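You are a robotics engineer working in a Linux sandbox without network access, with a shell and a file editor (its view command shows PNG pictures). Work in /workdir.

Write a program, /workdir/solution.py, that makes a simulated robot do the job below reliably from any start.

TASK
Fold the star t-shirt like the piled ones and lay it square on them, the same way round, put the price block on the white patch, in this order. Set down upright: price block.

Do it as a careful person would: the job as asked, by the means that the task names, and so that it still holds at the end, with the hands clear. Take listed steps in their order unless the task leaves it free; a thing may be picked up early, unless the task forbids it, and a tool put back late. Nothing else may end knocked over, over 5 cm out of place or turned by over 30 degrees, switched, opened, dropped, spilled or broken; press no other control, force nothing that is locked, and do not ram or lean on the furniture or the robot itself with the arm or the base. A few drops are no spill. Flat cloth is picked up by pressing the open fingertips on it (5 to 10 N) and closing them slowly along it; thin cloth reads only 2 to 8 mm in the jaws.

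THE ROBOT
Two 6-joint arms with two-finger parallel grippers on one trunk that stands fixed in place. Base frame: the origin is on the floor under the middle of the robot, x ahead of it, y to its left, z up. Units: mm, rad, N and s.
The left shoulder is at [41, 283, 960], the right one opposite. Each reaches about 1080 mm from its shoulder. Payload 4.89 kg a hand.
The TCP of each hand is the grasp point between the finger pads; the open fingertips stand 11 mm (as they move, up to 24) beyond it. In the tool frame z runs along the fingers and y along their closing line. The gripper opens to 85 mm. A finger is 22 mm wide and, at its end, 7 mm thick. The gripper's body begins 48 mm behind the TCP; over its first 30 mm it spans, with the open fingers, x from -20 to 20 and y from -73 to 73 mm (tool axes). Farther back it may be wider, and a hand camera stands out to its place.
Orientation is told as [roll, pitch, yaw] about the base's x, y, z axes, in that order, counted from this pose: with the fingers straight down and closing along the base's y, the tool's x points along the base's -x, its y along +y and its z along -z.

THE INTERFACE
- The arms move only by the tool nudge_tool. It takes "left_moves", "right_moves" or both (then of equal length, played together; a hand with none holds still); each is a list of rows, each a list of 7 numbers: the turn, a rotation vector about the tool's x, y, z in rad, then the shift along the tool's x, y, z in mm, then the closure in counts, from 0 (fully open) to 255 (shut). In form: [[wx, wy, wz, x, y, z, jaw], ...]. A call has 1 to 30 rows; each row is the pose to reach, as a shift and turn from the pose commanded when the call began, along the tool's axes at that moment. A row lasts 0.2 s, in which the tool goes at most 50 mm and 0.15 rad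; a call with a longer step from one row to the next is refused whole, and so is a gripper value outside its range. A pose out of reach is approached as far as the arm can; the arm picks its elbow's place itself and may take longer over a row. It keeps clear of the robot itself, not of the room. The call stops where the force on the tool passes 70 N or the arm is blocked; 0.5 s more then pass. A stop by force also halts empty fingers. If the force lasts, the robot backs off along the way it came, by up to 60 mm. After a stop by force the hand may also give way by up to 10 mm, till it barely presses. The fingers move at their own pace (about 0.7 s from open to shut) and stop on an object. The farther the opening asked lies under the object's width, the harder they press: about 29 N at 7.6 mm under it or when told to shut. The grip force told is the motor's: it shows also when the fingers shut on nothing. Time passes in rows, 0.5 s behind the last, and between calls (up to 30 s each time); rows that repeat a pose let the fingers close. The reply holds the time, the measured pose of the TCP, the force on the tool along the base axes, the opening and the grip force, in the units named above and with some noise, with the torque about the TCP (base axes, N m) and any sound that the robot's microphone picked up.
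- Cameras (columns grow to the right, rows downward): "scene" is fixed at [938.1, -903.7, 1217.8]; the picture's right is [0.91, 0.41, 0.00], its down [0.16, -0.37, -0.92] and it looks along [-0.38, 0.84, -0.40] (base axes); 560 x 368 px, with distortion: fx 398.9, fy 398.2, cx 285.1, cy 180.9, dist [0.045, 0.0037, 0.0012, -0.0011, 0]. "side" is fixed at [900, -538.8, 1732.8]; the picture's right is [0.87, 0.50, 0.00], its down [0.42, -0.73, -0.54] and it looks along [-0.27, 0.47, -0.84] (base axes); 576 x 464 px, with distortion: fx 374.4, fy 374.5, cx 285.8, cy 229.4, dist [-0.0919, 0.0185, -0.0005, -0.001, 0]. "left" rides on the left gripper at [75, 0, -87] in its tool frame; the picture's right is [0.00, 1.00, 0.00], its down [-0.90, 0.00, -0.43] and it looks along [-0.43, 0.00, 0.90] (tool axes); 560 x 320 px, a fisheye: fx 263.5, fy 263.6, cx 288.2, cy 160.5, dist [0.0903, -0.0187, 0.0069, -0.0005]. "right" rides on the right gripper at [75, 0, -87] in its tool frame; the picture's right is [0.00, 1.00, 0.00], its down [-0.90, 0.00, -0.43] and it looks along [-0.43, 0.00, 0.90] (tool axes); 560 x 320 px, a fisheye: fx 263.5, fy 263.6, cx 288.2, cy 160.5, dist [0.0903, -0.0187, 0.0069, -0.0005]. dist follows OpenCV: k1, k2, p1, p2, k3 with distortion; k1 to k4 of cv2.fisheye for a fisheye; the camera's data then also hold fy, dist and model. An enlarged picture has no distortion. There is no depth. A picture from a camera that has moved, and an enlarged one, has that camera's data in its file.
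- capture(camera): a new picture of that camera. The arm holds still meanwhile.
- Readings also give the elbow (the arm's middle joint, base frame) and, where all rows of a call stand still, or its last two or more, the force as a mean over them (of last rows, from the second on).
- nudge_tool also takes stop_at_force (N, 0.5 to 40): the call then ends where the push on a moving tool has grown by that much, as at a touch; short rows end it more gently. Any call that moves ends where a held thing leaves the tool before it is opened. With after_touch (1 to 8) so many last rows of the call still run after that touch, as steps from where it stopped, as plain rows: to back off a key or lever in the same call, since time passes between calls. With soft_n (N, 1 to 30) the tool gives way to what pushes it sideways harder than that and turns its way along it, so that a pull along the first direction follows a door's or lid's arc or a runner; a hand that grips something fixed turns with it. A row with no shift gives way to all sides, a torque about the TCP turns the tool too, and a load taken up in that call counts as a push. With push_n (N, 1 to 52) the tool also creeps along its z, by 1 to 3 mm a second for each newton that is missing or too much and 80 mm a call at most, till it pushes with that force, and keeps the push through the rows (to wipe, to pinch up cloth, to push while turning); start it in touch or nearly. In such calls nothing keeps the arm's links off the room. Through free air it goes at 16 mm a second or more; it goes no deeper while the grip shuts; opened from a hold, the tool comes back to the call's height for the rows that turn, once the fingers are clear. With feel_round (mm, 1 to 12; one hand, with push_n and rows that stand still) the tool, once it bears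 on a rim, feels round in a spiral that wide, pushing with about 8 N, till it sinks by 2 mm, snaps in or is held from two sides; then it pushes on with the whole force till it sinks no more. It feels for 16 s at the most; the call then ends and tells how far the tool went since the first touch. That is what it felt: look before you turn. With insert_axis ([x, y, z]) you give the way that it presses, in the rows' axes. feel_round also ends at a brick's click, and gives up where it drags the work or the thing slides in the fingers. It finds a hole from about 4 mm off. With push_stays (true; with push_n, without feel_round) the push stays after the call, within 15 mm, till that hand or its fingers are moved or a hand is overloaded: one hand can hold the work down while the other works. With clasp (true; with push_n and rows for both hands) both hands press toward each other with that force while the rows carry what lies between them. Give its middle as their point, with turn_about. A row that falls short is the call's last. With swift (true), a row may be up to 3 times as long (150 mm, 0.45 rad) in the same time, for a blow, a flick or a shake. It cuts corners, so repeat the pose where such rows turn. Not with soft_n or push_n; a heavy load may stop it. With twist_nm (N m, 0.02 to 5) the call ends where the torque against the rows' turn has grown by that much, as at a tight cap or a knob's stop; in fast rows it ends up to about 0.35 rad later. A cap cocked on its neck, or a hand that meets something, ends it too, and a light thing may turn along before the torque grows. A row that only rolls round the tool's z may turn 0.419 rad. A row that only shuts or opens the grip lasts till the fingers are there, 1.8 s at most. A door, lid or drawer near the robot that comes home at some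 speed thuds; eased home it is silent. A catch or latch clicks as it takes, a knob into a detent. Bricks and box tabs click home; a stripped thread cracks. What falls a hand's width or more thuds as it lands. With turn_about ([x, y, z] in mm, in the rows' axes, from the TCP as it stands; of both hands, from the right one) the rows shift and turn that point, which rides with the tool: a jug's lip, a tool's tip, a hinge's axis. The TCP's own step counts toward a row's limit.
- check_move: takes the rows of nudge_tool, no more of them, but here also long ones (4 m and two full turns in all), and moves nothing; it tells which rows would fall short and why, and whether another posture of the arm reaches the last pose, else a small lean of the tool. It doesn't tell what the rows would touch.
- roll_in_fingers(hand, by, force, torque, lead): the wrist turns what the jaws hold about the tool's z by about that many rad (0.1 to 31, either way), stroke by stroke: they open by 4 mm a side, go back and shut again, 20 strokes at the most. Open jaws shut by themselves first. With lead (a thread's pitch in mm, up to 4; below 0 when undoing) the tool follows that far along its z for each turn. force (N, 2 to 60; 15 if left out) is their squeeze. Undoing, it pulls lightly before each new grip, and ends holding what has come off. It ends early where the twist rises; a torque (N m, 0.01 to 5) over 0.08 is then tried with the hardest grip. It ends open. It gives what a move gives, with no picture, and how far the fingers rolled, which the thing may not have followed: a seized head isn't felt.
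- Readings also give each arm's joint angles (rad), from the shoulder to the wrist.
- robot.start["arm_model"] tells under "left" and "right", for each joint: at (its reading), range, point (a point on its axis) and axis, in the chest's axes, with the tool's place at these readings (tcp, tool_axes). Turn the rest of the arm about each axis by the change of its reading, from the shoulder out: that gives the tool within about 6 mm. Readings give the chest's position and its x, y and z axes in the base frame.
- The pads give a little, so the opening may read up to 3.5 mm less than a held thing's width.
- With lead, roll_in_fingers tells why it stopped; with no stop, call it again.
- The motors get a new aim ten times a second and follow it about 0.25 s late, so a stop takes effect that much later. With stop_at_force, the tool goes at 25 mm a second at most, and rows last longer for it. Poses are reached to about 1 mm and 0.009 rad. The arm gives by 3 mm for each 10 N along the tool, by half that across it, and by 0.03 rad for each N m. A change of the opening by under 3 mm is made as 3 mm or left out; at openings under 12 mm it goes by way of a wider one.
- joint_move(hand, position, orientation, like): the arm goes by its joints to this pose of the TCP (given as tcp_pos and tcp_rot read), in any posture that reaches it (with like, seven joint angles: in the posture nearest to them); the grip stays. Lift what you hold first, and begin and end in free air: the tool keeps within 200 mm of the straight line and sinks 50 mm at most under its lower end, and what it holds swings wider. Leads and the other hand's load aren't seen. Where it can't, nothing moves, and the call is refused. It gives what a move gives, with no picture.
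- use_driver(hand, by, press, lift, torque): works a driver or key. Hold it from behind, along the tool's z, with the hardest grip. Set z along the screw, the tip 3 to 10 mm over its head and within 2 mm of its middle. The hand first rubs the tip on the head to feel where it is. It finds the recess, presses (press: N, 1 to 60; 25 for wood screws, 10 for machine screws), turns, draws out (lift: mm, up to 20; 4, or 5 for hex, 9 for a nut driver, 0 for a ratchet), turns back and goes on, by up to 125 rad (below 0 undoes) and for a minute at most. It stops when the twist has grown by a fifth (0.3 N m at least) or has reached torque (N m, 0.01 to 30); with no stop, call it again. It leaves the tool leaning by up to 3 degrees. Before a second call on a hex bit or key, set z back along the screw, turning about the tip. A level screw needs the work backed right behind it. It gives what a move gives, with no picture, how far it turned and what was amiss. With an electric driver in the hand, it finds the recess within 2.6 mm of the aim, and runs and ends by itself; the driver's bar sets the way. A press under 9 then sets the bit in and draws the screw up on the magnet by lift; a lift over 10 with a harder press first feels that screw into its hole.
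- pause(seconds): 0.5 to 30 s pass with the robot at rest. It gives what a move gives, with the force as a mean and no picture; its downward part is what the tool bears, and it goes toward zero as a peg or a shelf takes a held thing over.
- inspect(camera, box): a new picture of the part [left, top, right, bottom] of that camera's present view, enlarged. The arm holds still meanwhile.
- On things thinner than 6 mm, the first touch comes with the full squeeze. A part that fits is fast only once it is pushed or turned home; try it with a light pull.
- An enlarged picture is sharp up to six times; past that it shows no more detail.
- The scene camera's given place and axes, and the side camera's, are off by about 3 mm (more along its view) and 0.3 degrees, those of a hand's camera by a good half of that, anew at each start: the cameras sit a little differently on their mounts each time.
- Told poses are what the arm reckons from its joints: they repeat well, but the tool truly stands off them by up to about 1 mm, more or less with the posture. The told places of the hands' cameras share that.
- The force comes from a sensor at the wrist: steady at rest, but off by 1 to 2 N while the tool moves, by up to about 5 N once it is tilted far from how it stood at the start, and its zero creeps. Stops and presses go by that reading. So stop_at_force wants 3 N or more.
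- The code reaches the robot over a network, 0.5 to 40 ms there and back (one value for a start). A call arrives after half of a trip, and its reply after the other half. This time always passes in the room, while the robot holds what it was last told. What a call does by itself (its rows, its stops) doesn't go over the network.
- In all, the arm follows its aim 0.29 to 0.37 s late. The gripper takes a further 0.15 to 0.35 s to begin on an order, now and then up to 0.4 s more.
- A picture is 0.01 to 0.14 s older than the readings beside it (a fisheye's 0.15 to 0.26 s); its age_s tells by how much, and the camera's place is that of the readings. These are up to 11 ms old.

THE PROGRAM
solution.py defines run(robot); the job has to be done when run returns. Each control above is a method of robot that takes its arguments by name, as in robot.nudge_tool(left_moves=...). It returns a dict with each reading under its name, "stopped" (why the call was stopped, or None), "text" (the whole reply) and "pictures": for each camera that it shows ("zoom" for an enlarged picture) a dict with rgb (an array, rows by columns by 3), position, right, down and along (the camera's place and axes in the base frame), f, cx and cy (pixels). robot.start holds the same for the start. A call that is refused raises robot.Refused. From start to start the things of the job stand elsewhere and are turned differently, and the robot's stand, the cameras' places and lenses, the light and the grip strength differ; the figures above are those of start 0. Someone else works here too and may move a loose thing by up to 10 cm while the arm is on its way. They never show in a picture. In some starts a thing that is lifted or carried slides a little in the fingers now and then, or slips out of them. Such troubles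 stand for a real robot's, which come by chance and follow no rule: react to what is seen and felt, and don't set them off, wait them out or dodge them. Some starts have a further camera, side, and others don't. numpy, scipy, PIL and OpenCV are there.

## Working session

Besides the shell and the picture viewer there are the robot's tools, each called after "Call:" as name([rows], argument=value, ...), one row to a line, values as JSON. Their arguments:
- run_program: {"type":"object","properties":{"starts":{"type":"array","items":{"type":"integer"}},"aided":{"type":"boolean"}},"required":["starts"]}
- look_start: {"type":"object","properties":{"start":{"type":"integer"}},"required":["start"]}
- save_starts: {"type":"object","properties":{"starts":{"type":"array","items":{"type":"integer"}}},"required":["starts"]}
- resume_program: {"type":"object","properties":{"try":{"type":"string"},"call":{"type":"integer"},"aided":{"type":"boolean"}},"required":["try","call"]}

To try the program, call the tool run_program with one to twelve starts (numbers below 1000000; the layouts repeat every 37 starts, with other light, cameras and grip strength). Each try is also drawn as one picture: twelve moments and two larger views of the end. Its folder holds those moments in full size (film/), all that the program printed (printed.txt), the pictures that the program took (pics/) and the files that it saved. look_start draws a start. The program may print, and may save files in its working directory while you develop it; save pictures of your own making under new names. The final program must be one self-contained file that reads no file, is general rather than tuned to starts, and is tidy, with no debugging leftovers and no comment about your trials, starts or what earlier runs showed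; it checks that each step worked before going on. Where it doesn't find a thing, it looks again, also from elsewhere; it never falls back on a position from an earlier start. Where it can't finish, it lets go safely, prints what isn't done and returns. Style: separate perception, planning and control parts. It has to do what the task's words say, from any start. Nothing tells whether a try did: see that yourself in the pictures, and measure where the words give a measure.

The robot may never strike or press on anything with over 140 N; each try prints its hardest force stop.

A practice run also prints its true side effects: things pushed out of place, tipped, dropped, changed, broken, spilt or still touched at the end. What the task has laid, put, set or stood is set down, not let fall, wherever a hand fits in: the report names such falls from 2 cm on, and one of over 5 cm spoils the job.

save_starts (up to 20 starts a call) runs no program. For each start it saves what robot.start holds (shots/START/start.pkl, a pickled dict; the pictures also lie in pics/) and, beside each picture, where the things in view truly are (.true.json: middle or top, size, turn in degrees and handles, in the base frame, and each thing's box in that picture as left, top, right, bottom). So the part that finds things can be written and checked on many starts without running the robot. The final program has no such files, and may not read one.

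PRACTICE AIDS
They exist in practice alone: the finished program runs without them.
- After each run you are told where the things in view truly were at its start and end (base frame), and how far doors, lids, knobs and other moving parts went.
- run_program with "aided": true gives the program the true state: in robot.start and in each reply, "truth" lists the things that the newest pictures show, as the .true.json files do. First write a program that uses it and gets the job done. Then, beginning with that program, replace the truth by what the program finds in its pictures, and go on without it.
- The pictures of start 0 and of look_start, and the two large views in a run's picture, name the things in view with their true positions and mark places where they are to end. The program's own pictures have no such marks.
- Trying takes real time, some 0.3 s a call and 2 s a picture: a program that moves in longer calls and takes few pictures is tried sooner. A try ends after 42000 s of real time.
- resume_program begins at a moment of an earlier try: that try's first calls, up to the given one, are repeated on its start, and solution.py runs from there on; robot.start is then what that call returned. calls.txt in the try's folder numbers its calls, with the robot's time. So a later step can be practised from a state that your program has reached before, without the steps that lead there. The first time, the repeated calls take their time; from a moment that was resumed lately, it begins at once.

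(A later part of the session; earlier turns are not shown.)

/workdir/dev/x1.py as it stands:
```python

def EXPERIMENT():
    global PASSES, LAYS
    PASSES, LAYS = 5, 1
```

```bash
cd /workdir/dev; wc -l f*.py z_dev.py x1.py; cat f1_geom.py
```

```text
  155 f1_geom.py
  293 f2_see.py
  279 f3_plan.py
  153 f4_rig.py
  372 f5_job.py
   78 fake.py
   57 fake2.py
   17 fake_sil.py
   88 z_dev.py
    4 x1.py
 1496 total
"""Folds the star t-shirt onto the pile, then sets the price block on the white patch.

The tub is slid aside to make room. The shirt is passed from hand to hand by its lowest tips till
the hands hold two opposite corners, laid down askew, taken by a shoulder and the hem corner below
it, and spread chest up. It is doubled at the waist, pinched on the line of one side fold, and laid
on the pile in a to-and-fro stroke that turns both sides under. The tub then goes back.

Lengths are in mm and angles in rad. A bearing is an angle about the vertical, from the base's x.
"""
import cv2
import numpy as np
from scipy import ndimage, optimize
from scipy.spatial.transform import Rotation

HANDS = ("left", "right")
OTHER = {"left": "right", "right": "left"}
SIDE = {"left": 1, "right": -1}
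UP = np.array([0.0, 0.0, 1.0])
FINGERS_DOWN = np.diag([-1.0, 1.0, -1.0])
JAW_WIDTH, PAD_HALF_WIDTH = 85.0, 11.0
CAMERA_IN_TOOL, CAMERA_SLANT = np.array([75.0, 0.0, -87.0]), 0.445

# Sizes of the things, along u and v of their frames, and their heights.
PATCH_SIZE, BLOCK_SIZE, TUB_SIZE = np.array([45, 80]), np.array([26, 52]), np.array([217, 267])
BOARD_HALF_WIDTH, BOARD_HEIGHT, BLOCK_HEIGHT, TUB_HEIGHT = 120.0, 8.0, 30.0, 80.0

# The shirt's frame lies midway between the collar's tips, with u towards the collar.
# Half of its outline runs from the middle of the neck round to the middle of the hem.
HALF_OUTLINE = [(-13, 0), (-10, 28), (0, 54), (-15, 73), (-25, 100), (-51, 155), (-68, 185), (-113, 253),
                (-198, 201), (-187, 163), (-440, 159), (-440, 0)]
SHOULDER, ARMPIT, HEM = 4, 9, 11
SHIRT_LENGTH, SHIRT_HALF_WIDTH, STAR_DEPTH, STAR_RADIUS = 440.0, 160.0, 161.0, 57.0


class Trouble(Exception):
    """A step did not work out."""


# --------------------------------------------------------------------------
# Geometry
# --------------------------------------------------------------------------

def unit(v):
    return np.asarray(v, float) / (np.linalg.norm(v) + 1e-12)


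def dist(a, b):
    return float(np.linalg.norm(np.subtract(a, b)))


def turn(vector):
    """Rotation matrix of a rotation vector."""
    return cv2.Rodrigues(np.asarray(vector, float))[0]


def rotvec(matrix):
    return Rotation.from_matrix(matrix).as_rotvec()


def wrap(angle, period=2 * np.pi):
    return (angle + period / 2) % period - period / 2


def bearing(v):
    return float(np.arctan2(v[1], v[0]))


def heading(angle):
    return np.array([np.cos(angle), np.sin(angle), 0.0])


def at_height(p, z):
    return np.array([p[0], p[1], z], float)


def tool_frame(direction, tilt=0.0):
    """Fingers leaning by tilt towards the bearing direction, with the jaws closing level across it."""
    return turn(UP * direction) @ turn([0, -tilt, 0]) @ FINGERS_DOWN


def tip_reach(gap):
    """How far the fingertips stand beyond the TCP at an opening."""
    return 11.0 + 13.0 * (1 - (gap / JAW_WIDTH) ** 1.7)


class Frame:
    """A level frame: u runs along its bearing, v to the left of that, z up."""

    def __init__(self, origin, angle):
        self.origin, self.angle = np.array(origin, float), float(angle)
        self.u, self.v = heading(angle), heading(angle + np.pi / 2)

    def point(self, u, v, z=0.0):
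        return self.origin + u * self.u + v * self.v + z * UP

    def local(self, p):
        d = np.asarray(p, float) - self.origin
        return np.stack([d @ self.u, d @ self.v], -1)

    def at(self, u, v, angle=0.0):
        """The frame with its origin at (u, v) of this one, turned by angle."""
        return Frame(self.point(u, v), self.angle + angle)

    def under(self, p, angle=0.0):
        return self.at(*self.local(p), angle)


class Kinematics:
    """One arm's joints, to tell beforehand whether a pose can be reached."""

    JOINTS = [0, 1, 3, 4, 5, 6]

    def __init__(self, model, chest):
        self.rest = np.array(model["at"])[self.JOINTS]
        self.limits = np.array(model["range"])[self.JOINTS] + [0.08, -0.08]
        self.limits[2, 0] = 0.25  # the elbow stays a little bent
        self.points = np.array(model["point"])[self.JOINTS] + chest
        self.axes = np.array([unit(a) for a in model["axis"]])[self.JOINTS]
        self.tcp = np.array(model["tcp"]) + chest
        self.tool = Rotation.from_matrix(np.array(model["tool_axes"]).T).as_matrix()
        self.base = self.points[0]

    def forward(self, q):
        rot, shift, points, axes = np.eye(3), np.zeros(3), [], []
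        for point, axis, angle in zip(self.points, self.axes, q - self.rest):
            points.append(rot @ point + shift)
            axes.append(rot @ axis)
            step = turn(axis * angle)
            shift = rot @ (point - step @ point) + shift
            rot = rot @ step
        return rot @ self.tcp + shift, rot @ self.tool, np.array(points), np.array(axes)

    def solve(self, p, rot):
        """Joint angles for a pose, or None."""
        q = self.rest.copy()
        for _ in range(40):
            now, now_rot, points, axes = self.forward(q)
            error = np.r_[(p - now) / 300, cv2.Rodrigues(rot @ now_rot.T)[0].ravel()]
            if np.abs(error).max() < 2e-3:
                return q
            jac = np.vstack([np.cross(axes, now - points).T / 300, axes.T])
            step = jac.T @ np.linalg.solve(jac @ jac.T + 1e-3 * np.eye(6), error)
            q = np.clip(q + step * min(1, 0.5 / np.abs(step).max()), *self.limits.T)
        return None

    def reaches(self, p, rot):
        """Whether a pose can be reached with a little to spare."""
        return self.solve(p + 6 * heading(self.outward(p)), rot) is not None

    def outward(self, p):
        """Bearing from the arm's base to a point."""
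        return bearing(p - self.base)

    def radius(self, p):
        return np.linalg.norm((p - self.base)[..., :2], axis=-1)
```

```bash
cd /workdir/dev; cat f3_plan.py
```

```text
# --------------------------------------------------------------------------
# Planning. A waypoint is (TCP, orientation, opening); what it leaves out or gives as None is kept.
# A grip is (fingertips, orientation), and an arm leans outwards from it as far as its reach needs.
# --------------------------------------------------------------------------

HANG_HEIGHT = 580.0
SIDE_FOLD = -95.0
FULL_REACH = 1078.0
SIDE_LEANS = [{"left": left, "right": right} for left, right in ((0, 0), (0.3, 0.2), (0.55, 0.35), (0.8, 0.5))]

# Where the hands take the two ends of the pinched side fold over the pile, as (v, z): out to the left
# while the loose side settles, then back to the right.
STROKE = {"left": [(-25, 335), (144, 168), (60, 110), (-20, 55), (-88, 24)],
          "right": [(-40, 335), (129, 168), (60, 110), (-20, 55), (-72, 24)]}


class Site:
    """What stands where, as last seen."""

    def __init__(self):
        self.table = None  # on the near edge, abreast of the patch, with u onto the table
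        self.table_end = None  # v of the table's left end
        self.patch = self.tub = self.tub_home = None
        self.pile = self.pile_size = self.pile_shirt = None  # at the height of the pile's top

    def tub_aside(self):
        """Where the tub is out of the way and still stands safely."""
        return self.table.at(np.clip(self.table.local(self.tub_home.origin)[0], 190, 260), self.table_end - 72)

    def on_support(self, block):
        """The block's frame at the height of what it stands on."""
        u, v = self.patch.local(block.origin)
        support = self.patch if u > -PATCH_SIZE[0] and abs(v) < BOARD_HALF_WIDTH else self.table
        return support.under(block.origin, block.angle - support.angle)

    def on_patch(self, block):
        corners = [block.point(a * BLOCK_SIZE[0] / 2, b * BLOCK_SIZE[1] / 2) for a in (-1, 1) for b in (-1, 1)]
        return (np.abs(self.patch.local(corners)) < PATCH_SIZE / 2 + 1).all()


def lean(arm, tip, rot, least=0.0, gap=0.0):
    """The waypoint for a grip."""
    axis = np.cross(heading(arm.outward(tip)), UP)
    for tilt in np.arange(least, 1.45, 0.05):
        leaning = turn(axis * tilt) @ rot
        if arm.reaches(tip - leaning[:, 2] * tip_reach(gap), leaning):
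            return tip - leaning[:, 2] * tip_reach(gap), leaning, gap
    raise Trouble("a place is out of reach")


def least_tilt(arm, tip, direction, start=0.0):
    """The least tilt along a bearing, from start on, at which the fingers reach a point from above; or None."""
    outwards = np.sign(np.cos(arm.outward(tip) - direction))
    for tilt in start + outwards * np.arange(0, 1.0, 0.05):
        rot = tool_frame(direction, tilt)
        if all(arm.reaches(tip + UP * z - rot[:, 2] * 22, rot) for z in (0, 60)):
            return tilt
    return None


def view_from_above(arm, points, direction):
    """The waypoint from which the hand's camera sees the points, as steeply as the reach allows."""
    ahead, aside = heading(direction), heading(direction + np.pi / 2)
    for slope in np.arange(1.5, 0.5, -0.08):
        for distance in range(300, 700, 20):
            camera = points.mean(0) - distance * (ahead * np.cos(slope) - UP * np.sin(slope))
            angles = np.arctan2((points - camera) @ ahead, camera[2] - points[:, 2])
            if np.ptp(angles) < 0.68 and np.abs((points - camera) @ aside).max() < distance:
                break
        rot = tool_frame(direction, angles.max() - 0.1 - CAMERA_SLANT)
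        if arm.reaches(camera - rot @ CAMERA_IN_TOOL + 8 * UP, rot):
            return camera - rot @ CAMERA_IN_TOOL, rot, JAW_WIDTH
    raise Trouble("a view is out of reach")


def view_from_beside(point, direction):
    """The waypoint from which the hand's camera looks level at a point."""
    rot = tool_frame(direction, np.pi / 2 - CAMERA_SLANT)
    return point - 300 * heading(direction) - rot @ CAMERA_IN_TOOL, rot, JAW_WIDTH


def parking(arms, table, hand):
    tip = table.point(0, 640 if hand == "left" else -20, 230)
    return lean(arms[hand], tip, tool_frame(table.angle), gap=JAW_WIDTH)


def hanging_place(arms, table):
    """The frame on the table over which both arms can best get at a hanging shirt."""
    def cost(place):
        radii = [arm.radius(place.origin) for arm in arms.values()]
        return dist(place.origin, table.point(170, 300)) + 5 * (max(690 - min(radii), 0) + max(max(radii) - 950, 0))

    return min((table.at(u, v) for u in range(130, 420, 10) for v in range(0, 400, 10)), key=cost)


def abreast(frame, u, z, width, rots=None):
    """Grips on both sides of a frame's u axis."""
    return {h: (frame.point(u, SIDE[h] * width / 2, z), rots[h] if rots else tool_frame(frame.angle)) for h in HANDS}


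def way_through(arms, steps):
    """Both hands' waypoints for steps of (grips, least lean)."""
    return {h: [lean(arms[h], *grips[h], least) for grips, least in steps] for h in HANDS}


def in_reach(arms, grips):
    if any(arms[h].radius(tip) > 1065 for h, (tip, _) in grips.items()):
        return False
    try:
        return bool(way_through(arms, [(grips, 0.6)]))
    except Trouble:
        return False


def ways_apart(arms, table, choices):
    """Ways for hands that work close together, for choices of (steps of grips, how far each hand leans to its side)."""
    for steps, leans in choices:
        if any(arms[h].radius(grips[h][0]) > FULL_REACH for grips in steps for h in HANDS):
            continue
        rolls = {h: turn(table.u * -SIDE[h] * leans[h]) for h in HANDS}
        try:
            yield {h: [lean(arms[h], grips[h][0], rolls[h] @ grips[h][1]) for grips in steps] for h in HANDS}
        except Trouble:
            continue


def askew_lay(arms, table, place, width):
    """Two ways that draw the shirt, held by opposite corners, over the table's edge and onto the table."""
    frames = [(u - 100 * angle, table.at(u, 375, -angle)) for u in range(310, 200, -10) for angle in np.arange(0, 0.4, 0.05)]
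    for _, frame in sorted(frames, key=lambda item: -item[0]):
        if in_reach(arms, abreast(frame, 0, 25, width)):
            level = abreast(table.at(table.local(place.origin)[0], 355), 0, 390, width - 50)
            return (way_through(arms, [(level, 0.8), (abreast(frame, -335, 355, width - 30), 0.4)]),
                    way_through(arms, [(abreast(frame, u, z, width), least)
                                       for u, z, least in ((-325, 290, 0.3), (-85, 70, 0.2), (0, 25, 0.2))]))
    raise Trouble("the table is out of reach")


def flat_lay(arms, table, grips):
    """Two ways that lift the shirt by one side and draw it out flat towards the table's edge."""
    rots = {"left": tool_frame(table.angle), "right": tool_frame(table.angle + np.pi / 2)}
    lane, width, held = table.at(0, 395), 368, dist(grips["left"][0], grips["right"][0]) - 4
    far = next((u for u in range(380, 200, -10) if in_reach(arms, abreast(lane, u, 380, width + 12, rots))), 200)
    raised = {h: (at_height(tip, table.origin[2] + 150), rot) for h, (tip, rot) in grips.items()}
    return (way_through(arms, [(raised, 0.2), (abreast(lane, far - 60, 400, held, rots), 0.5),
                               (abreast(lane, far, 400, width, rots), 0.6)]),
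            way_through(arms, [(abreast(lane, u, z, width, rots), least)
                               for u, z, least in ((far, 370, 0.6), (100, 70, 0.4), (20, 22, 0.2))]))


class Pinch:
    """Fingers that close on cloth at a point, from an opening span, across the bearing direction.

    The finger to the right of that bearing runs lower by drop. The hand tilts along the bearing by tilt at
    least, and further the way of the sign of apart where the other hand is in its way."""

    def __init__(self, point, direction, span, drop=0.0, tilt=0.0, apart=0):
        self.point, self.direction, self.span, self.drop = point, direction, span, drop
        self.least, self.tilt, self.apart = tilt, tilt, apart

    def settle(self, arm, more=0.0):
        """Chooses the tilt; returns whether the point can be reached."""
        self.tilt = least_tilt(arm, self.point, self.direction, self.least + more * self.apart)
        return self.tilt is not None

    def waypoint(self, lift=0.0, share=1.0):
        gap = self.span * share
        rot = turn(heading(self.direction) * self.drop / (max(gap, 14) + 7)) @ tool_frame(self.direction, self.tilt)
        lift += 0.8 * PAD_HALF_WIDTH * abs(rot[2, 0])
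        return self.point + UP * lift - rot[:, 2] * tip_reach(gap), rot, gap


def waist_pinches(table, shirt, rim):
    """Where to take the spread shirt at both ends of the line that halves it."""
    waist = -213
    across = rim[np.abs(rim[:, 0] - waist) < 10, 1]
    hem = rim[np.abs(rim[:, 1]) < 60, 0].min()
    if abs(hem + SHIRT_LENGTH) > 45 or across.max() < SHIRT_HALF_WIDTH - 30 or across.min() > SIDE_FOLD - 10:
        raise Trouble("the shirt does not lie flat")
    near = max(across.min(), -SHIRT_HALF_WIDTH) + 16
    near += max(16 - table.local(shirt.point(waist, near))[0], 0)
    far = min(across.max(), SHIRT_HALF_WIDTH) - 17
    direction = shirt.angle + np.pi / 2
    return {"left": Pinch(shirt.point(waist, far, 3), direction, 32),
            "right": Pinch(shirt.point(waist, near, 3), direction, 32, apart=1)}


def side_pinches(shirt, waist):
    """Where to take the doubled shirt at both ends of its right side fold; its waist fold lies at u = waist there."""
    return {"left": Pinch(shirt.point(waist + 20, SIDE_FOLD, 5), shirt.angle, 34, tilt=0.3, apart=1),
            "right": Pinch(shirt.point(-26, SIDE_FOLD, 5), shirt.angle + 0.55, 42, drop=2.5, apart=-1)}


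def half_lay(arms, table, shirt, pinches):
    """Ways that lift the shirt at its waist and lay it down doubled, chest up, where it can be pinched again."""
    ends = {h: shirt.local(pinch.point) for h, pinch in pinches.items()}
    middle, width = (ends["left"] + ends["right"]) / 2, dist(ends["left"], ends["right"]) + 6
    start = shirt.at(*middle)

    def grips(frame, u, z, tilted=0.0):
        return abreast(frame, u, z, width, {h: tool_frame(frame.angle + np.pi / 2, pinches[h].tilt * tilted) for h in HANDS})

    def choices():
        options = [(v, angle, leans) for v in (440, 410, 480, 520, 560) for angle in (0, 0.15, 0.3, 0.45) for leans in SIDE_LEANS]
        for v, angle, leans in sorted(options, key=lambda o: abs(o[0] - 440) / 150 + 2 * o[1] + o[2]["left"]):
            fold = table.at(178, v, angle - np.pi / 2)
            next_pinches = side_pinches(fold.at(SHIRT_LENGTH / 2, 15), -SHIRT_LENGTH / 2)
            if all(pinch.settle(arms[h]) for h, pinch in next_pinches.items()):
                goal = fold.at(0, middle[1])
                yield [grips(start, 0, 60, 1.0), grips(start, 60, 250, 0.5), grips(goal, 260, 255),
                       grips(goal, 245, 215), grips(goal, 85, 60), grips(goal, 0, 20)], leans

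    return ways_apart(arms, table, choices())


def pile_lay(arms, site, shirt, pinches, waist):
    """Choices of ways that lift the doubled shirt by its side fold, and of ways that carry it to the pile and lay it
    there; and the fingertips' place at which the right hand ends, alone if the left one can't follow that far."""
    left, right = pinches["left"], pinches["right"]
    half = (dist(left.point, right.point) + 5) / 2
    start = shirt.under((left.point + right.point) / 2)
    goal = site.pile.at(shirt.local(start.origin)[0] - waist / 2 + 3, 0)
    twist, high = right.direction - shirt.angle, goal.origin[2] - start.origin[2] + 365

    stroke = np.array([STROKE[h] for h in HANDS], float).swapaxes(0, 1)
    end = goal.point(half, *stroke[-1, 1])
    while arms["left"].radius(goal.point(-half, *stroke[-1, 0])) > FULL_REACH and len(stroke) > 3:
        stroke[-1] += 0.1 * (stroke[-2] - stroke[-1])
        if dist(stroke[-1], stroke[-2]) < 15:
            stroke = stroke[:-1]

    def grips(frame, spots, share=0.0, back=0.0):
        """Both ends at their (v, z), with the hands that share of the way from their first tilts to their last."""
        return {"left": (frame.point(-half, *spots[0]), tool_frame(frame.angle, left.tilt * (1 - share) + back * share)),
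                "right": (frame.point(half, *spots[1]),
                          tool_frame(frame.angle + twist * (1 - 0.7 * share), right.tilt * (1 - share)))}

    def carry(back):
        first, last, swing = start.point(0, 110), goal.point(0, stroke[0, 1, 0]), wrap(goal.angle - start.angle)
        steps = [grips(start.under(first + s * (last - first), s * swing), [(0, high)] * 2, s, back) for s in np.arange(1, 7) / 6]
        return steps + [grips(goal, spots, 1.0, back) for spots in stroke]

    rise = [grips(start, [spot] * 2) for spot in ((0, 90), (70, 220), (110, high - 30))]
    back = min(least_tilt(arms["left"], goal.point(-half, stroke[-1, 0, 0]), goal.angle, 0.3) or 0.7, 0.7)
    choices = (back, 0, 0.3), (0.3, 0.2, 0.3), (0.15, 0.35, 0.3), (0, 0.55, 0.4), (0, 0.8, 0.5)
    return (ways_apart(arms, site.table, ((rise, leans) for leans in SIDE_LEANS)),
            ways_apart(arms, site.table, ((carry(tilt), dict(zip(HANDS, leans))) for tilt, *leans in choices)), end)


def wall_grips(arm, tubs):
    """The poses in which the fingers straddle the right wall of the tub, for its places."""
    walls = [tub.point(0, -TUB_SIZE[1] / 2, TUB_HEIGHT - 8) for tub in tubs]
    tilts = [least_tilt(arm, wall - 22 * UP, tub.angle) for wall, tub in zip(walls, tubs)]
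    if None in tilts:
        raise Trouble("the tub is out of reach")
    return [(wall, tool_frame(tub.angle, max(tilts) + 0.1)) for wall, tub in zip(walls, tubs)]


def pick_up_pinch(arms, site, shirt, near):
    """The hand and the pinch that take a lying shirt well inside its silhouette, as near to a point as can be."""
    view = shirt.view
    free = (shirt.depth > 15) & (view.u > 25) & (np.abs(view.beyond(site.tub, TUB_SIZE)) > 50)
    for hand in HANDS:
        points = view.points[free & (arms[hand].radius(view.points) < 1030)]
        if len(points):
            point = points[np.linalg.norm(points - near, axis=1).argmin()]
            return hand, Pinch(point + 12 * UP, arms[hand].outward(point), 40)
    raise Trouble("the shirt lies where no hand can take it")


def block_grip(arm, block, near):
    """The pose in which the fingers take the block across its width, with the hand's bearing near that one."""
    direction = near + wrap(block.angle + np.pi / 2 - near, np.pi)
    p, rot = block.point(0, 0, BLOCK_HEIGHT - 3), tool_frame(direction)
    if not arm.reaches(p, rot):
        raise Trouble("the price block is out of reach")
    return p, rot
```

```bash
cd /workdir/dev; cat f4_rig.py
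```

```text
# --------------------------------------------------------------------------
# Control
# --------------------------------------------------------------------------

class Rig:
    """The two arms and their cameras."""

    def __init__(self, robot):
        self.robot, self.state = robot, robot.start
        chest = np.array(robot.start["chest position"], float)
        self.arms = {h: Kinematics(robot.start["arm_model"][h], chest) for h in HANDS}
        self.aim = {h: self.measured(h) for h in HANDS}
        self.opening = {h: min(self.gap(h), JAW_WIDTH) for h in HANDS}

    def measured(self, hand):
        rot = Rotation.from_euler("xyz", self.state[hand + "_tcp_rot"]).as_matrix()
        return np.array(self.state[hand + "_tcp_pos"], float), rot @ FINGERS_DOWN

    def tip(self, hand):
        p, rot = self.aim[hand]
        return p + rot[:, 2] * tip_reach(self.opening[hand])

    def gap(self, hand):
        return self.state[hand + "_finger_gap"]

    def holds(self, hand):
        return self.opening[hand] < 1 and self.gap(hand) > 0.8

    def _call(self, control, **arguments):
        try:
            reply = getattr(self.robot, control)(**arguments)
        except self.robot.Refused as refusal:
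            raise Trouble(f"the robot refused a call: {refusal}") from refusal
        if "left_tcp_pos" in reply:
            self.state = reply
        return reply

    def _rows(self, paths):
        moves = {}
        for hand, path in paths.items():
            origin, axes = self.aim[hand]
            moves[hand + "_moves"] = [[*map(float, rotvec(axes.T @ rot)), *map(float, axes.T @ (p - origin)),
                                       int(round(255 * (1 - gap / JAW_WIDTH)))] for p, rot, gap in path]
        return moves

    def route(self, ways, speed=240.0, rest=0):
        """One pose a row through the waypoints of one or both hands, which pass them together."""
        now = {h: (*self.aim[h], self.opening[h]) for h in ways}
        paths = {h: [] for h in ways}
        for k in range(max(map(len, ways.values()))):
            ahead = {}
            for hand, way in ways.items():
                goal = (*way[min(k, len(way) - 1)], None, None)
                ahead[hand] = tuple(old if new is None else new for old, new in zip(now[hand], goal))
            spins = {h: rotvec(now[h][1].T @ ahead[h][1]) for h in ways}
            count = int(np.ceil(max(max(dist(now[h][0], ahead[h][0]) / (0.2 * speed),
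                                        np.linalg.norm(spins[h]) / 0.145, 1) for h in ways)))
            for hand in ways:
                (p, rot, gap), (q, _, new_gap) = now[hand], ahead[hand]
                for s in np.arange(1, count + 1) / count:
                    paths[hand].append((p + s * (q - p), rot @ turn(s * spins[hand]), gap + s * (new_gap - gap)))
                now[hand] = paths[hand][-1]
        return {h: path + path[-1:] * rest for h, path in paths.items()}

    def play(self, paths, **options):
        """Runs the rows. With stop_at_force, returns whether a touch ended them."""
        for first in range(0, max(map(len, paths.values())), 30):
            parts = {h: path[first:first + 30] for h, path in paths.items()}
            stopped = self._call("nudge_tool", **self._rows(parts), **options)["stopped"]
            short = False
            for hand, part in parts.items():
                p, rot, gap = part[-1]
                off = dist(self.measured(hand)[0], p) > 12
                self.aim[hand] = self.measured(hand) if stopped or off or options else (p, rot)
                self.opening[hand] = min(self.gap(hand), JAW_WIDTH) if stopped and self.gap(hand) > 30 else gap
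                short |= off and not options
            if stopped and "stop_at_force" in options:
                return True
            if stopped or short:
                raise Trouble(f"a move ended early: {stopped or 'a pose is out of reach'}")
        return False

    def move(self, ways, speed=240.0, rest=0, **options):
        return self.play(self.route(ways, speed, rest), **options)

    def carry(self, ways, speed=200.0, rest=0):
        """A move with something in each moving hand, which has to be there still at its end."""
        self.move(ways, speed, rest)
        if not all(map(self.holds, ways)):
            raise Trouble("the load slipped out of a hand")

    def is_clear(self, ways):
        """Whether the arms can go these ways without getting in each other's."""
        paths = self.route(ways)
        count = max(map(len, paths.values()))
        picks = np.linspace(count - 1, 0, min(count, 30)).round().astype(int)[::-1]
        rows = self._rows({h: [path[k] for k in picks] for h, path in paths.items()})
        return "short" not in self._call("check_move", **rows)["text"]

    def first_clear(self, choices):
        for ways in choices:
            if self.is_clear(ways):
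                return ways
        raise Trouble("the arms find no clear way")

    def feel_height(self, hand, point):
        """The height of the surface a little below a point."""
        p, rot, gap = lean(self.arms[hand], point, tool_frame(self.arms[hand].outward(point)), gap=30.0)
        self.move({hand: [(p + 80 * UP, rot, gap), (p,)]})
        touched = self.move({hand: [(p - 45 * UP,)]}, 15, stop_at_force=4)
        height = self.tip(hand)[2] - PAD_HALF_WIDTH * abs(rot[2, 0])
        self.move({hand: [(p + 80 * UP,)]})
        if not touched:
            raise Trouble("the table is not to be felt")
        return height

    def pinch(self, pinches):
        """Presses the open fingertips on cloth and closes them along it. Returns whether each hand holds some."""
        for more in (0, 0.25, 0.5, 0.7, 0.9):
            if not all(pinch.settle(self.arms[h], more) for h, pinch in pinches.items()):
                raise Trouble("the cloth is out of reach")
            if self.is_clear({h: [pinch.waypoint(70), pinch.waypoint()] for h, pinch in pinches.items()}):
                break
        self.move({h: [pinch.waypoint(70)] for h, pinch in pinches.items()})
        self.move({h: [pinch.waypoint(13), pinch.waypoint()] for h, pinch in pinches.items()})
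        paths = {}
        for hand, pinch in pinches.items():
            closing = [pinch.waypoint(share=share) for share in (1, 1, 0.8, 0.6, 0.42, 0, 0, 0, 0)]
            paths[hand] = [(self.aim[hand][0] + p - closing[0][0], rot, gap) for p, rot, gap in closing]
        self.play(paths, push_n=7)
        return all(map(self.holds, pinches))

    def let_go(self, hands, gap):
        """Opens the hands, draws them back along their fingers and raises them."""
        ways = {}
        for hand in hands:
            p, rot = self.aim[hand]
            above = lean(self.arms[hand], p - rot[:, 2] * 11 + UP * 100, rot, gap=gap)
            ways[hand] = [(p + UP * 0.5, None, gap), (p,), (p + UP * 0.5,), (p - rot[:, 2] * 35,), above]
        self.move(ways, speed=150)

    def capture(self, hand):
        return self._call("capture", camera=hand)["pictures"][hand]

    def enlarge(self, hand, points):
        """An enlarged picture of the part of the hand camera's view that holds these points."""
        whole = self.capture(hand)
        pixels, size = project(whole, points), np.array(whole["rgb"].shape[1::-1])
        low = np.clip(pixels.min(0) - 25, 0, size - 30)
        high = np.clip(pixels.max(0) + 25, low + 30, size)
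        return self._call("inspect", camera=hand, box=[int(x) for x in (*low, *high)])["pictures"]["zoom"]
```

```bash
cd /workdir/dev; cat f5_job.py
```

```text
# --------------------------------------------------------------------------
# The job
# --------------------------------------------------------------------------

LOOKOUTS = [{"left": (510, 400, 1310), "right": (510, -200, 1310)},
            {"left": (600, 150, 1310), "right": (600, -350, 1310)},
            {"left": (520, 600, 1310), "right": (560, 100, 1310)}]
PASSES, LAYS, MISFIT_LIMIT = 10, 3, 24.0


class Job:
    def __init__(self, robot):
        self.rig = Rig(robot)
        self.arms, self.site = self.rig.arms, Site()
        self.better_hold = None  # a place to take the lying shirt by, once one is known

    # Looking

    def look(self, hand, frame, u_range, v_range, z=0.0, step=1.5, swing=0.0):
        """A top view from a hand's camera. The other hand makes way unless it holds something."""
        corners = np.array([frame.point(u, v, z) for u in u_range for v in v_range])
        ways = {hand: [view_from_above(self.arms[hand], corners, self.site.table.angle + swing)]}
        if not self.rig.holds(OTHER[hand]):
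            ways[OTHER[hand]] = [parking(self.arms, self.site.table, OTHER[hand])]
        self.rig.move(ways, rest=2)
        margin = np.array([-20, 20])
        return TopView(self.rig.enlarge(hand, corners), frame, u_range + margin, v_range + margin, z, step)

    def seek(self, what, find, hand, *where):
        """What a finder makes of a top view, looking from other sides till it finds something."""
        reason = ""
        for swing in (0.0, 0.45, -0.45):
            try:
                found = find(self.look(hand, *where, swing=swing))
            except Trouble as trouble:
                found, reason = None, f": {trouble}"
            if found is not None:
                return found
        raise Trouble(f"{what} is not to be seen{reason}")

    def sight_board(self):
        for lookout in LOOKOUTS:
            self.rig.move({h: [(np.array(lookout[h], float), tool_frame(0, 0.2), JAW_WIDTH)] for h in HANDS}, rest=2)
            found = find_board([self.rig.capture(h) for h in HANDS])
            if found:
                return found
        raise Trouble("the pile and the white patch are not to be seen")

    def locate_pile(self):
        site = self.site
        site.pile, site.pile_size, site.pile_shirt = self.seek(
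            "the pile", find_pile, "right", site.pile, (-140, 140), (-130, 130))

    def locate_tub(self):
        site = self.site
        site.tub = self.seek("the tub", find_tub, "left", site.table, (10, 410), (350, site.table_end + 50), TUB_HEIGHT, 2.0)

    def locate_shirt(self, v_range, about):
        """The frame of the shirt that lies chest up on the table, and its rim in that frame."""
        def find(view):
            shirt = find_star(view, about)
            return shirt and (shirt, Silhouette(view).rim_in(shirt))

        return self.seek("the star", find, "left", self.site.table, (0, 400), v_range, 6)

    def survey(self):
        site = self.site
        board, star_height = self.sight_board()
        site.table = Frame(at_height(board.origin, self.rig.feel_height("right", board.point(60, 210, 12))), board.angle)
        site.patch = Frame(site.table.point(0, 0, BOARD_HEIGHT), board.angle)
        site.pile = Frame(site.patch.point(170, 0, star_height + 5), board.angle)
        edge = self.seek("the table's edge", find_edge, "left", site.table, (-140, 0), (170, 520), 0, 2.0)
        site.table = edge.at(0, edge.local(board.origin)[1])
        leftwards = site.table.at(0, 0, -np.pi / 2)
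        end = self.seek("the table's end", find_edge, "left", leftwards, (-1000, -650), (40, 440), 0, 2.0)
        site.table_end = site.table.local(end.origin)[1]
        self.locate_pile()
        self.locate_tub()
        site.tub_home = site.tub

    # The tub

    def slide_tub(self, goal):
        rig, site = self.rig, self.site
        for _ in range(4):
            if dist(site.tub.origin, goal.origin) < 20 and abs(wrap(site.tub.angle - goal.angle)) < 0.15:
                return
            (p, rot), (q, end_rot) = wall_grips(self.arms["left"], [site.tub, goal])
            try:
                rig.move({"left": [(p + 110 * UP, rot, 34), (p + 40 * UP,)]})
                if not rig.move({"left": [(p,)]}, stop_at_force=8):
                    rig.carry({"left": [(p - UP, rot, 0)]}, rest=3)
                    rig.carry({"left": [(p + 2 * UP,), (q + 2 * UP, end_rot), (q,)]})
            except Trouble as trouble:
                print(f"The tub: {trouble}.")
            rig.let_go(["left"], 30)
            self.locate_tub()
        raise Trouble("the tub does not go where it should")

    def make_room(self):
        self.slide_tub(self.site.tub_aside())

    def return_tub(self):
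        self.locate_tub()
        self.slide_tub(self.site.tub_home)

    # The shirt

    def take_from_tub(self):
        """Takes the shirt with the left hand if it is heaped in the tub; returns whether it was."""
        rig, site = self.rig, self.site
        view = self.look("left", site.tub, (-130, 130), (-150, 150), 40)
        heap = Silhouette(view, view.beyond(site.tub, TUB_SIZE) < 0)
        if heap.area < 12000:
            return False
        p = heap.middle()
        rot = tool_frame(site.table.angle, least_tilt(self.arms["left"], p, site.table.angle) or 0.0)
        for height in (58, 42, 30):
            rig.move({"left": [(p + 165 * UP, rot, 52), (p + height * UP,), (p + (height - 1) * UP, None, 0)]}, rest=4)
            if rig.holds("left"):
                return True
        raise Trouble("the fingers get no hold of the heap")

    def pick_up(self):
        """Takes the shirt from the tub, the table or the pile; returns the hand that holds it."""
        site, near = self.site, self.better_hold
        self.better_hold = None
        if near is None and self.take_from_tub():
            return "left"
        view = self.look("left", site.table, (10, 450), (-280, site.table_end), 10, 2.5)
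        shirt = Silhouette(view, view.beyond(site.pile, site.pile_size) > 40)
        if shirt.area > 5000:
            hand, pinch = pick_up_pinch(self.arms, site, shirt, site.table.point(150, 600) if near is None else near)
        else:
            shoulder = site.pile.point(60, 55, 20)
            hand, pinch = "right", Pinch(shoulder, self.arms["right"].outward(shoulder), 40)
        if not self.rig.pinch({hand: pinch}):
            raise Trouble("the fingers get no hold of the shirt")
        return hand

    def hold_up(self, hand, other_waypoint):
        """Lifts the shirt to where it hangs free, while the other hand makes way."""
        arm, tip, place = self.arms[hand], self.rig.tip(hand), hanging_place(self.arms, self.site.table)
        way = [lean(arm, place.point(0, 0, HANG_HEIGHT), tool_frame(arm.outward(place.origin)), 1.2)]
        if tip[2] < place.origin[2] + 330:
            way.insert(0, lean(arm, at_height(tip, place.origin[2] + 340), tool_frame(arm.outward(tip)), 0.5))
        self.rig.move({hand: way, OTHER[hand]: [other_waypoint]})

    def take_lowest(self, hand):
        """The hand takes the lowest tip of the shirt that hangs from the other. Returns how far down that was."""
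        rig, top = self.rig, self.rig.tip(OTHER[hand])
        direction = self.arms[hand].outward(top)
        rot = tool_frame(direction, 1.3)
        for guess in (360, 280, 440):
            if not rig.holds(OTHER[hand]):
                raise Trouble("the shirt slipped out of a hand")
            tip, pics = top - guess * UP, []
            for swing, rest in (-0.55, 9), (0.45, 2), (0.0, 2):
                rig.move({hand: [view_from_beside(at_height(top, tip[2]), direction + SIDE[hand] * swing)]}, rest=rest)
                pics.append(rig.capture(hand))
                if len(pics) > 1 and (tip := lowest_tip(pics, top, self.site.table.origin[2] + 70)) is None:
                    break
            else:
                p, ahead = tip + 15 * UP, rot[:, 2]
                rig.move({hand: [(p - 110 * ahead - 45 * UP, rot, 80), (p + 2 * ahead - 28 * UP,), (p + 2 * ahead,),
                                 (p - 3 * ahead, None, 0)]}, rest=4)
                if rig.holds(hand):
                    return dist(top, tip)
                rig.move({hand: [(p - 6 * ahead, None, 70), (p - 120 * ahead,)]})
        raise Trouble("the fingers get no hold of the lowest tip")

    def take_corners(self, first):
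        """Passes the shirt to the other hand and back by its lowest tips. Returns how far apart those are."""
        rig, table, second = self.rig, self.site.table, OTHER[first]
        self.hold_up(first, parking(self.arms, table, second))
        length = self.take_lowest(second)
        place = hanging_place(self.arms, table)
        rig.carry(way_through(self.arms, [(abreast(place, 0, 420, 0.8 * length), 0.9)]), 240)
        p = rig.aim[first][0]
        rig.move({first: [(p + UP, None, JAW_WIDTH)]}, rest=2)
        self.hold_up(second, (p - 220 * heading(self.arms[first].outward(place.origin)) + 40 * SIDE[first] * table.v,))
        return self.take_lowest(first)

    def lay_askew(self, length):
        """Lays the shirt down by two corners. The left hand keeps its hem corner; returns the shirt's frame."""
        rig, table = self.rig, self.site.table
        spread, lay = askew_lay(self.arms, table, hanging_place(self.arms, table), min(450, length + 20))
        rig.carry(spread, 240, rest=1)
        rig.carry(lay)
        right_end = rig.tip("right")
        rig.let_go(["right"], 45)
        silhouette = self.seek("the shirt", Silhouette, "right", table, (-10, 330), (140, 580), 5)
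        shirt, share = silhouette.fit(outline(-ARMPIT, SHOULDER))
        _, mirrored = silhouette.fit(outline(-SHOULDER, ARMPIT))
        if mirrored > max(share, 0.8):
            self.better_hold = right_end
            raise Trouble("the hem corner was in the right hand")
        if share < 0.85:
            raise Trouble("the hands did not hold opposite corners")
        return shirt

    def lay_flat(self, shirt):
        """Takes the shoulder above the held hem corner and spreads the shirt by that side."""
        rig, table = self.rig, self.site.table
        shoulder = Pinch(shirt.point(-66, -145, 2), wrap(shirt.angle + np.pi), 30, apart=1)
        if not rig.pinch({"right": shoulder}):
            raise Trouble("the fingers get no hold of the shoulder")
        lift, lay = flat_lay(self.arms, table, {"left": (rig.tip("left"), tool_frame(table.angle)),
                                                "right": (rig.tip("right"), tool_frame(shoulder.direction, shoulder.tilt))})
        rig.carry(lift, 240, rest=3)
        rig.carry(lay)
        rig.let_go(HANDS, 45)

    def double_up(self):
        """Folds the hem half of the spread shirt under its chest half. Returns the frame of the fold."""
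        rig, table = self.rig, self.site.table
        for _ in range(2):
            self.better_hold = table.point(450, 700)  # the far hem corner, by which a shirt on its chest turns over
            shirt, rim = self.locate_shirt((130, 610), table.angle - np.pi / 2)
            self.better_hold = table.point(-100, 700)
            pinches = waist_pinches(table, shirt, rim)
            self.better_hold = None
            if rig.pinch(pinches):
                ways = rig.first_clear(half_lay(self.arms, table, shirt, pinches))
                rig.carry({h: way[:3] for h, way in ways.items()}, rest=4)
                rig.carry({h: way[3:] for h, way in ways.items()}, 170)
                left, right = map(rig.tip, HANDS)
                rig.let_go(HANDS, 22)
                return Frame((left + right) / 2, bearing(left - right) - np.pi / 2)
            rig.let_go(HANDS, 32)
        raise Trouble("the fingers get no hold of the waist")

    def lay_on_pile(self, fold):
        """Lays the doubled shirt on the pile, turning both of its sides under on the way."""
        rig, site = self.rig, self.site
        self.locate_pile()
        for _ in range(2):
            shirt, rim = self.locate_shirt(site.table.local(fold.origin)[1] + np.array([-280, 80]), fold.angle)
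            found = find_waist_fold(rim)
            if found is None:
                raise Trouble("it is not evenly doubled")
            slope, waist = found
            pinches = side_pinches(shirt, waist + slope * SIDE_FOLD)
            aside = pinches["left"].point - 60 * shirt.u + 165 * UP
            rig.move({"left": [lean(self.arms["left"], aside, tool_frame(shirt.angle, 0.3), gap=34)]})
            if rig.pinch(pinches):
                break
            rig.let_go(HANDS, 40)
        else:
            raise Trouble("the fingers get no hold of the side fold")
        rise, carry, end = pile_lay(self.arms, site, shirt, pinches, waist)
        rig.carry(rig.first_clear(rise))
        ways = rig.first_clear(carry)
        rig.carry({h: way[:6] for h, way in ways.items()}, rest=6)
        rig.carry({h: way[6:8] for h, way in ways.items()}, 150, rest=1)
        rig.carry({h: way[8:] for h, way in ways.items()}, 150)
        if dist(rig.tip("right"), end) < 12:
            rig.let_go(HANDS, 26)
        else:
            rig.let_go(["left"], 26)
            rig.carry({"right": [lean(self.arms["right"], end, rig.aim["right"][1])]}, 100)
            rig.let_go(["right"], 26)

    def keep_one_hold(self):
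        """Opens the hands but for one that holds the shirt and may keep it. Returns that hand, or None."""
        keeper = next((h for h in HANDS if self.rig.holds(h) and self.better_hold is None), None)
        others = [h for h in HANDS if h != keeper and self.rig.opening[h] < 60]
        if others:
            self.rig.let_go(others, 60)
        return keeper

    def fold_shirt(self):
        site, lays = self.site, 0
        for _ in range(PASSES):
            try:
                length = self.take_corners(self.keep_one_hold() or self.pick_up())
                self.lay_flat(self.lay_askew(length))
                self.lay_on_pile(self.double_up())
                lays += 1
                off = self.seek("the pile", lambda view: misfit(view, site), "right", site.pile, (-140, 140), (-120, 120), 25)
                if off <= MISFIT_LIMIT:
                    return
                if lays == LAYS:
                    print(f"Not done well: the shirt lies on the pile, but {off:.0f} mm off.")
                    return
                raise Trouble(f"it lies {off:.0f} mm off the pile")
            except Trouble as trouble:
                print(f"The shirt is taken up anew: {trouble}.")
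        raise Trouble("it did not come out right")

    # The price block

    def move_block(self, block):
        """Carries the block to the patch, low and lengthwise, so that it would not tip if it slipped."""
        rig, patch, arm = self.rig, self.site.patch, self.arms["right"]
        p, rot = block_grip(arm, block, patch.angle + np.pi / 2)
        q, end_rot = block_grip(arm, patch, patch.angle + np.pi / 2)
        rig.move({"right": [(p + 90 * UP, rot, 56)]}, rest=2)
        around = [block.point(u, v, BLOCK_HEIGHT) for u in (-60, 60) for v in (-60, 60)]
        again = find_block(TopView(rig.enlarge("right", around), block, (-60, 60), (-60, 60), BLOCK_HEIGHT))
        if again is None or dist(again.origin, block.origin) > 10:
            raise Trouble("it is no longer where it was seen")
        rig.move({"right": [(p + 32 * UP,)]})
        if rig.move({"right": [(p,)]}, stop_at_force=5):
            raise Trouble("the fingers met something")
        rig.carry({"right": [(p, rot, 0)]}, rest=4)
        if abs(rig.gap("right") - BLOCK_SIZE[0]) > 6:
            raise Trouble("the fingers do not hold it across its width")
        over = q + 24 * UP
        rig.carry({"right": [(at_height(p, over[2]),), (over + patch.local(p)[1] * patch.v, end_rot), (over,)]}, 120, rest=1)
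        rig.move({"right": [(q - 3 * UP,)]}, 25, stop_at_force=4)

    def set_down_block(self):
        """Opens the right hand, first lowering what it may hold till that stands."""
        rig = self.rig
        p = rig.aim["right"][0]
        if rig.holds("right") and abs(rig.state["right_wrist_force"][2]) < 3 and p[2] > self.site.patch.origin[2] + 40:
            rig.move({"right": [(at_height(p, self.site.table.origin[2] + BLOCK_HEIGHT - 5),)]}, 25, stop_at_force=4)
        rig.let_go(["right"], 56)

    def place_block(self):
        site = self.site
        site.patch = self.seek("the white patch", find_patch, "right", site.patch, (-80, 80), (-90, 90), 0, 1.0)
        for _ in range(6):
            block = site.on_support(
                self.seek("the price block", find_block, "right", site.table, (0, 300), (-320, 110), BLOCK_HEIGHT + 4))
            if site.on_patch(block):
                return
            try:
                self.move_block(block)
            except Trouble as trouble:
                print(f"The price block: {trouble}.")
            self.set_down_block()
        raise Trouble("it does not come to stand on the patch")

    # Ending

    def withdraw(self):
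        """Lays down the shirt if a hand still has it, and takes both hands out of the way."""
        self.better_hold = None
        hand, table = self.keep_one_hold(), self.site.table
        if hand:
            self.hold_up(hand, parking(self.arms, table, OTHER[hand]))
            place = hanging_place(self.arms, table).point(0, 0, 50)
            self.rig.move({hand: [lean(self.arms[hand], place, tool_frame(self.arms[hand].outward(place)))]}, 150)
            self.rig.let_go([hand], 60)
        self.rig.move({h: [parking(self.arms, table, h)] for h in HANDS})


def succeeds(step, what):
    try:
        step()
    except Trouble as trouble:
        print(f"Not done: {what}, as {trouble}.")
        return False
    return True


def run(robot):
    job = Job(robot)
    if not succeeds(job.survey, "the whole job"):
        return
    folded = succeeds(job.make_room, "folding the shirt") and succeeds(job.fold_shirt, "folding the shirt")
    if not folded:
        print("Not done: placing the price block, which comes after the shirt.")
        succeeds(job.withdraw, "laying the shirt down")
    succeeds(job.return_tub, "putting the tub back")
    if folded:
        succeeds(job.place_block, "placing the price block")
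    succeeds(job.withdraw, "taking the hands away")
```

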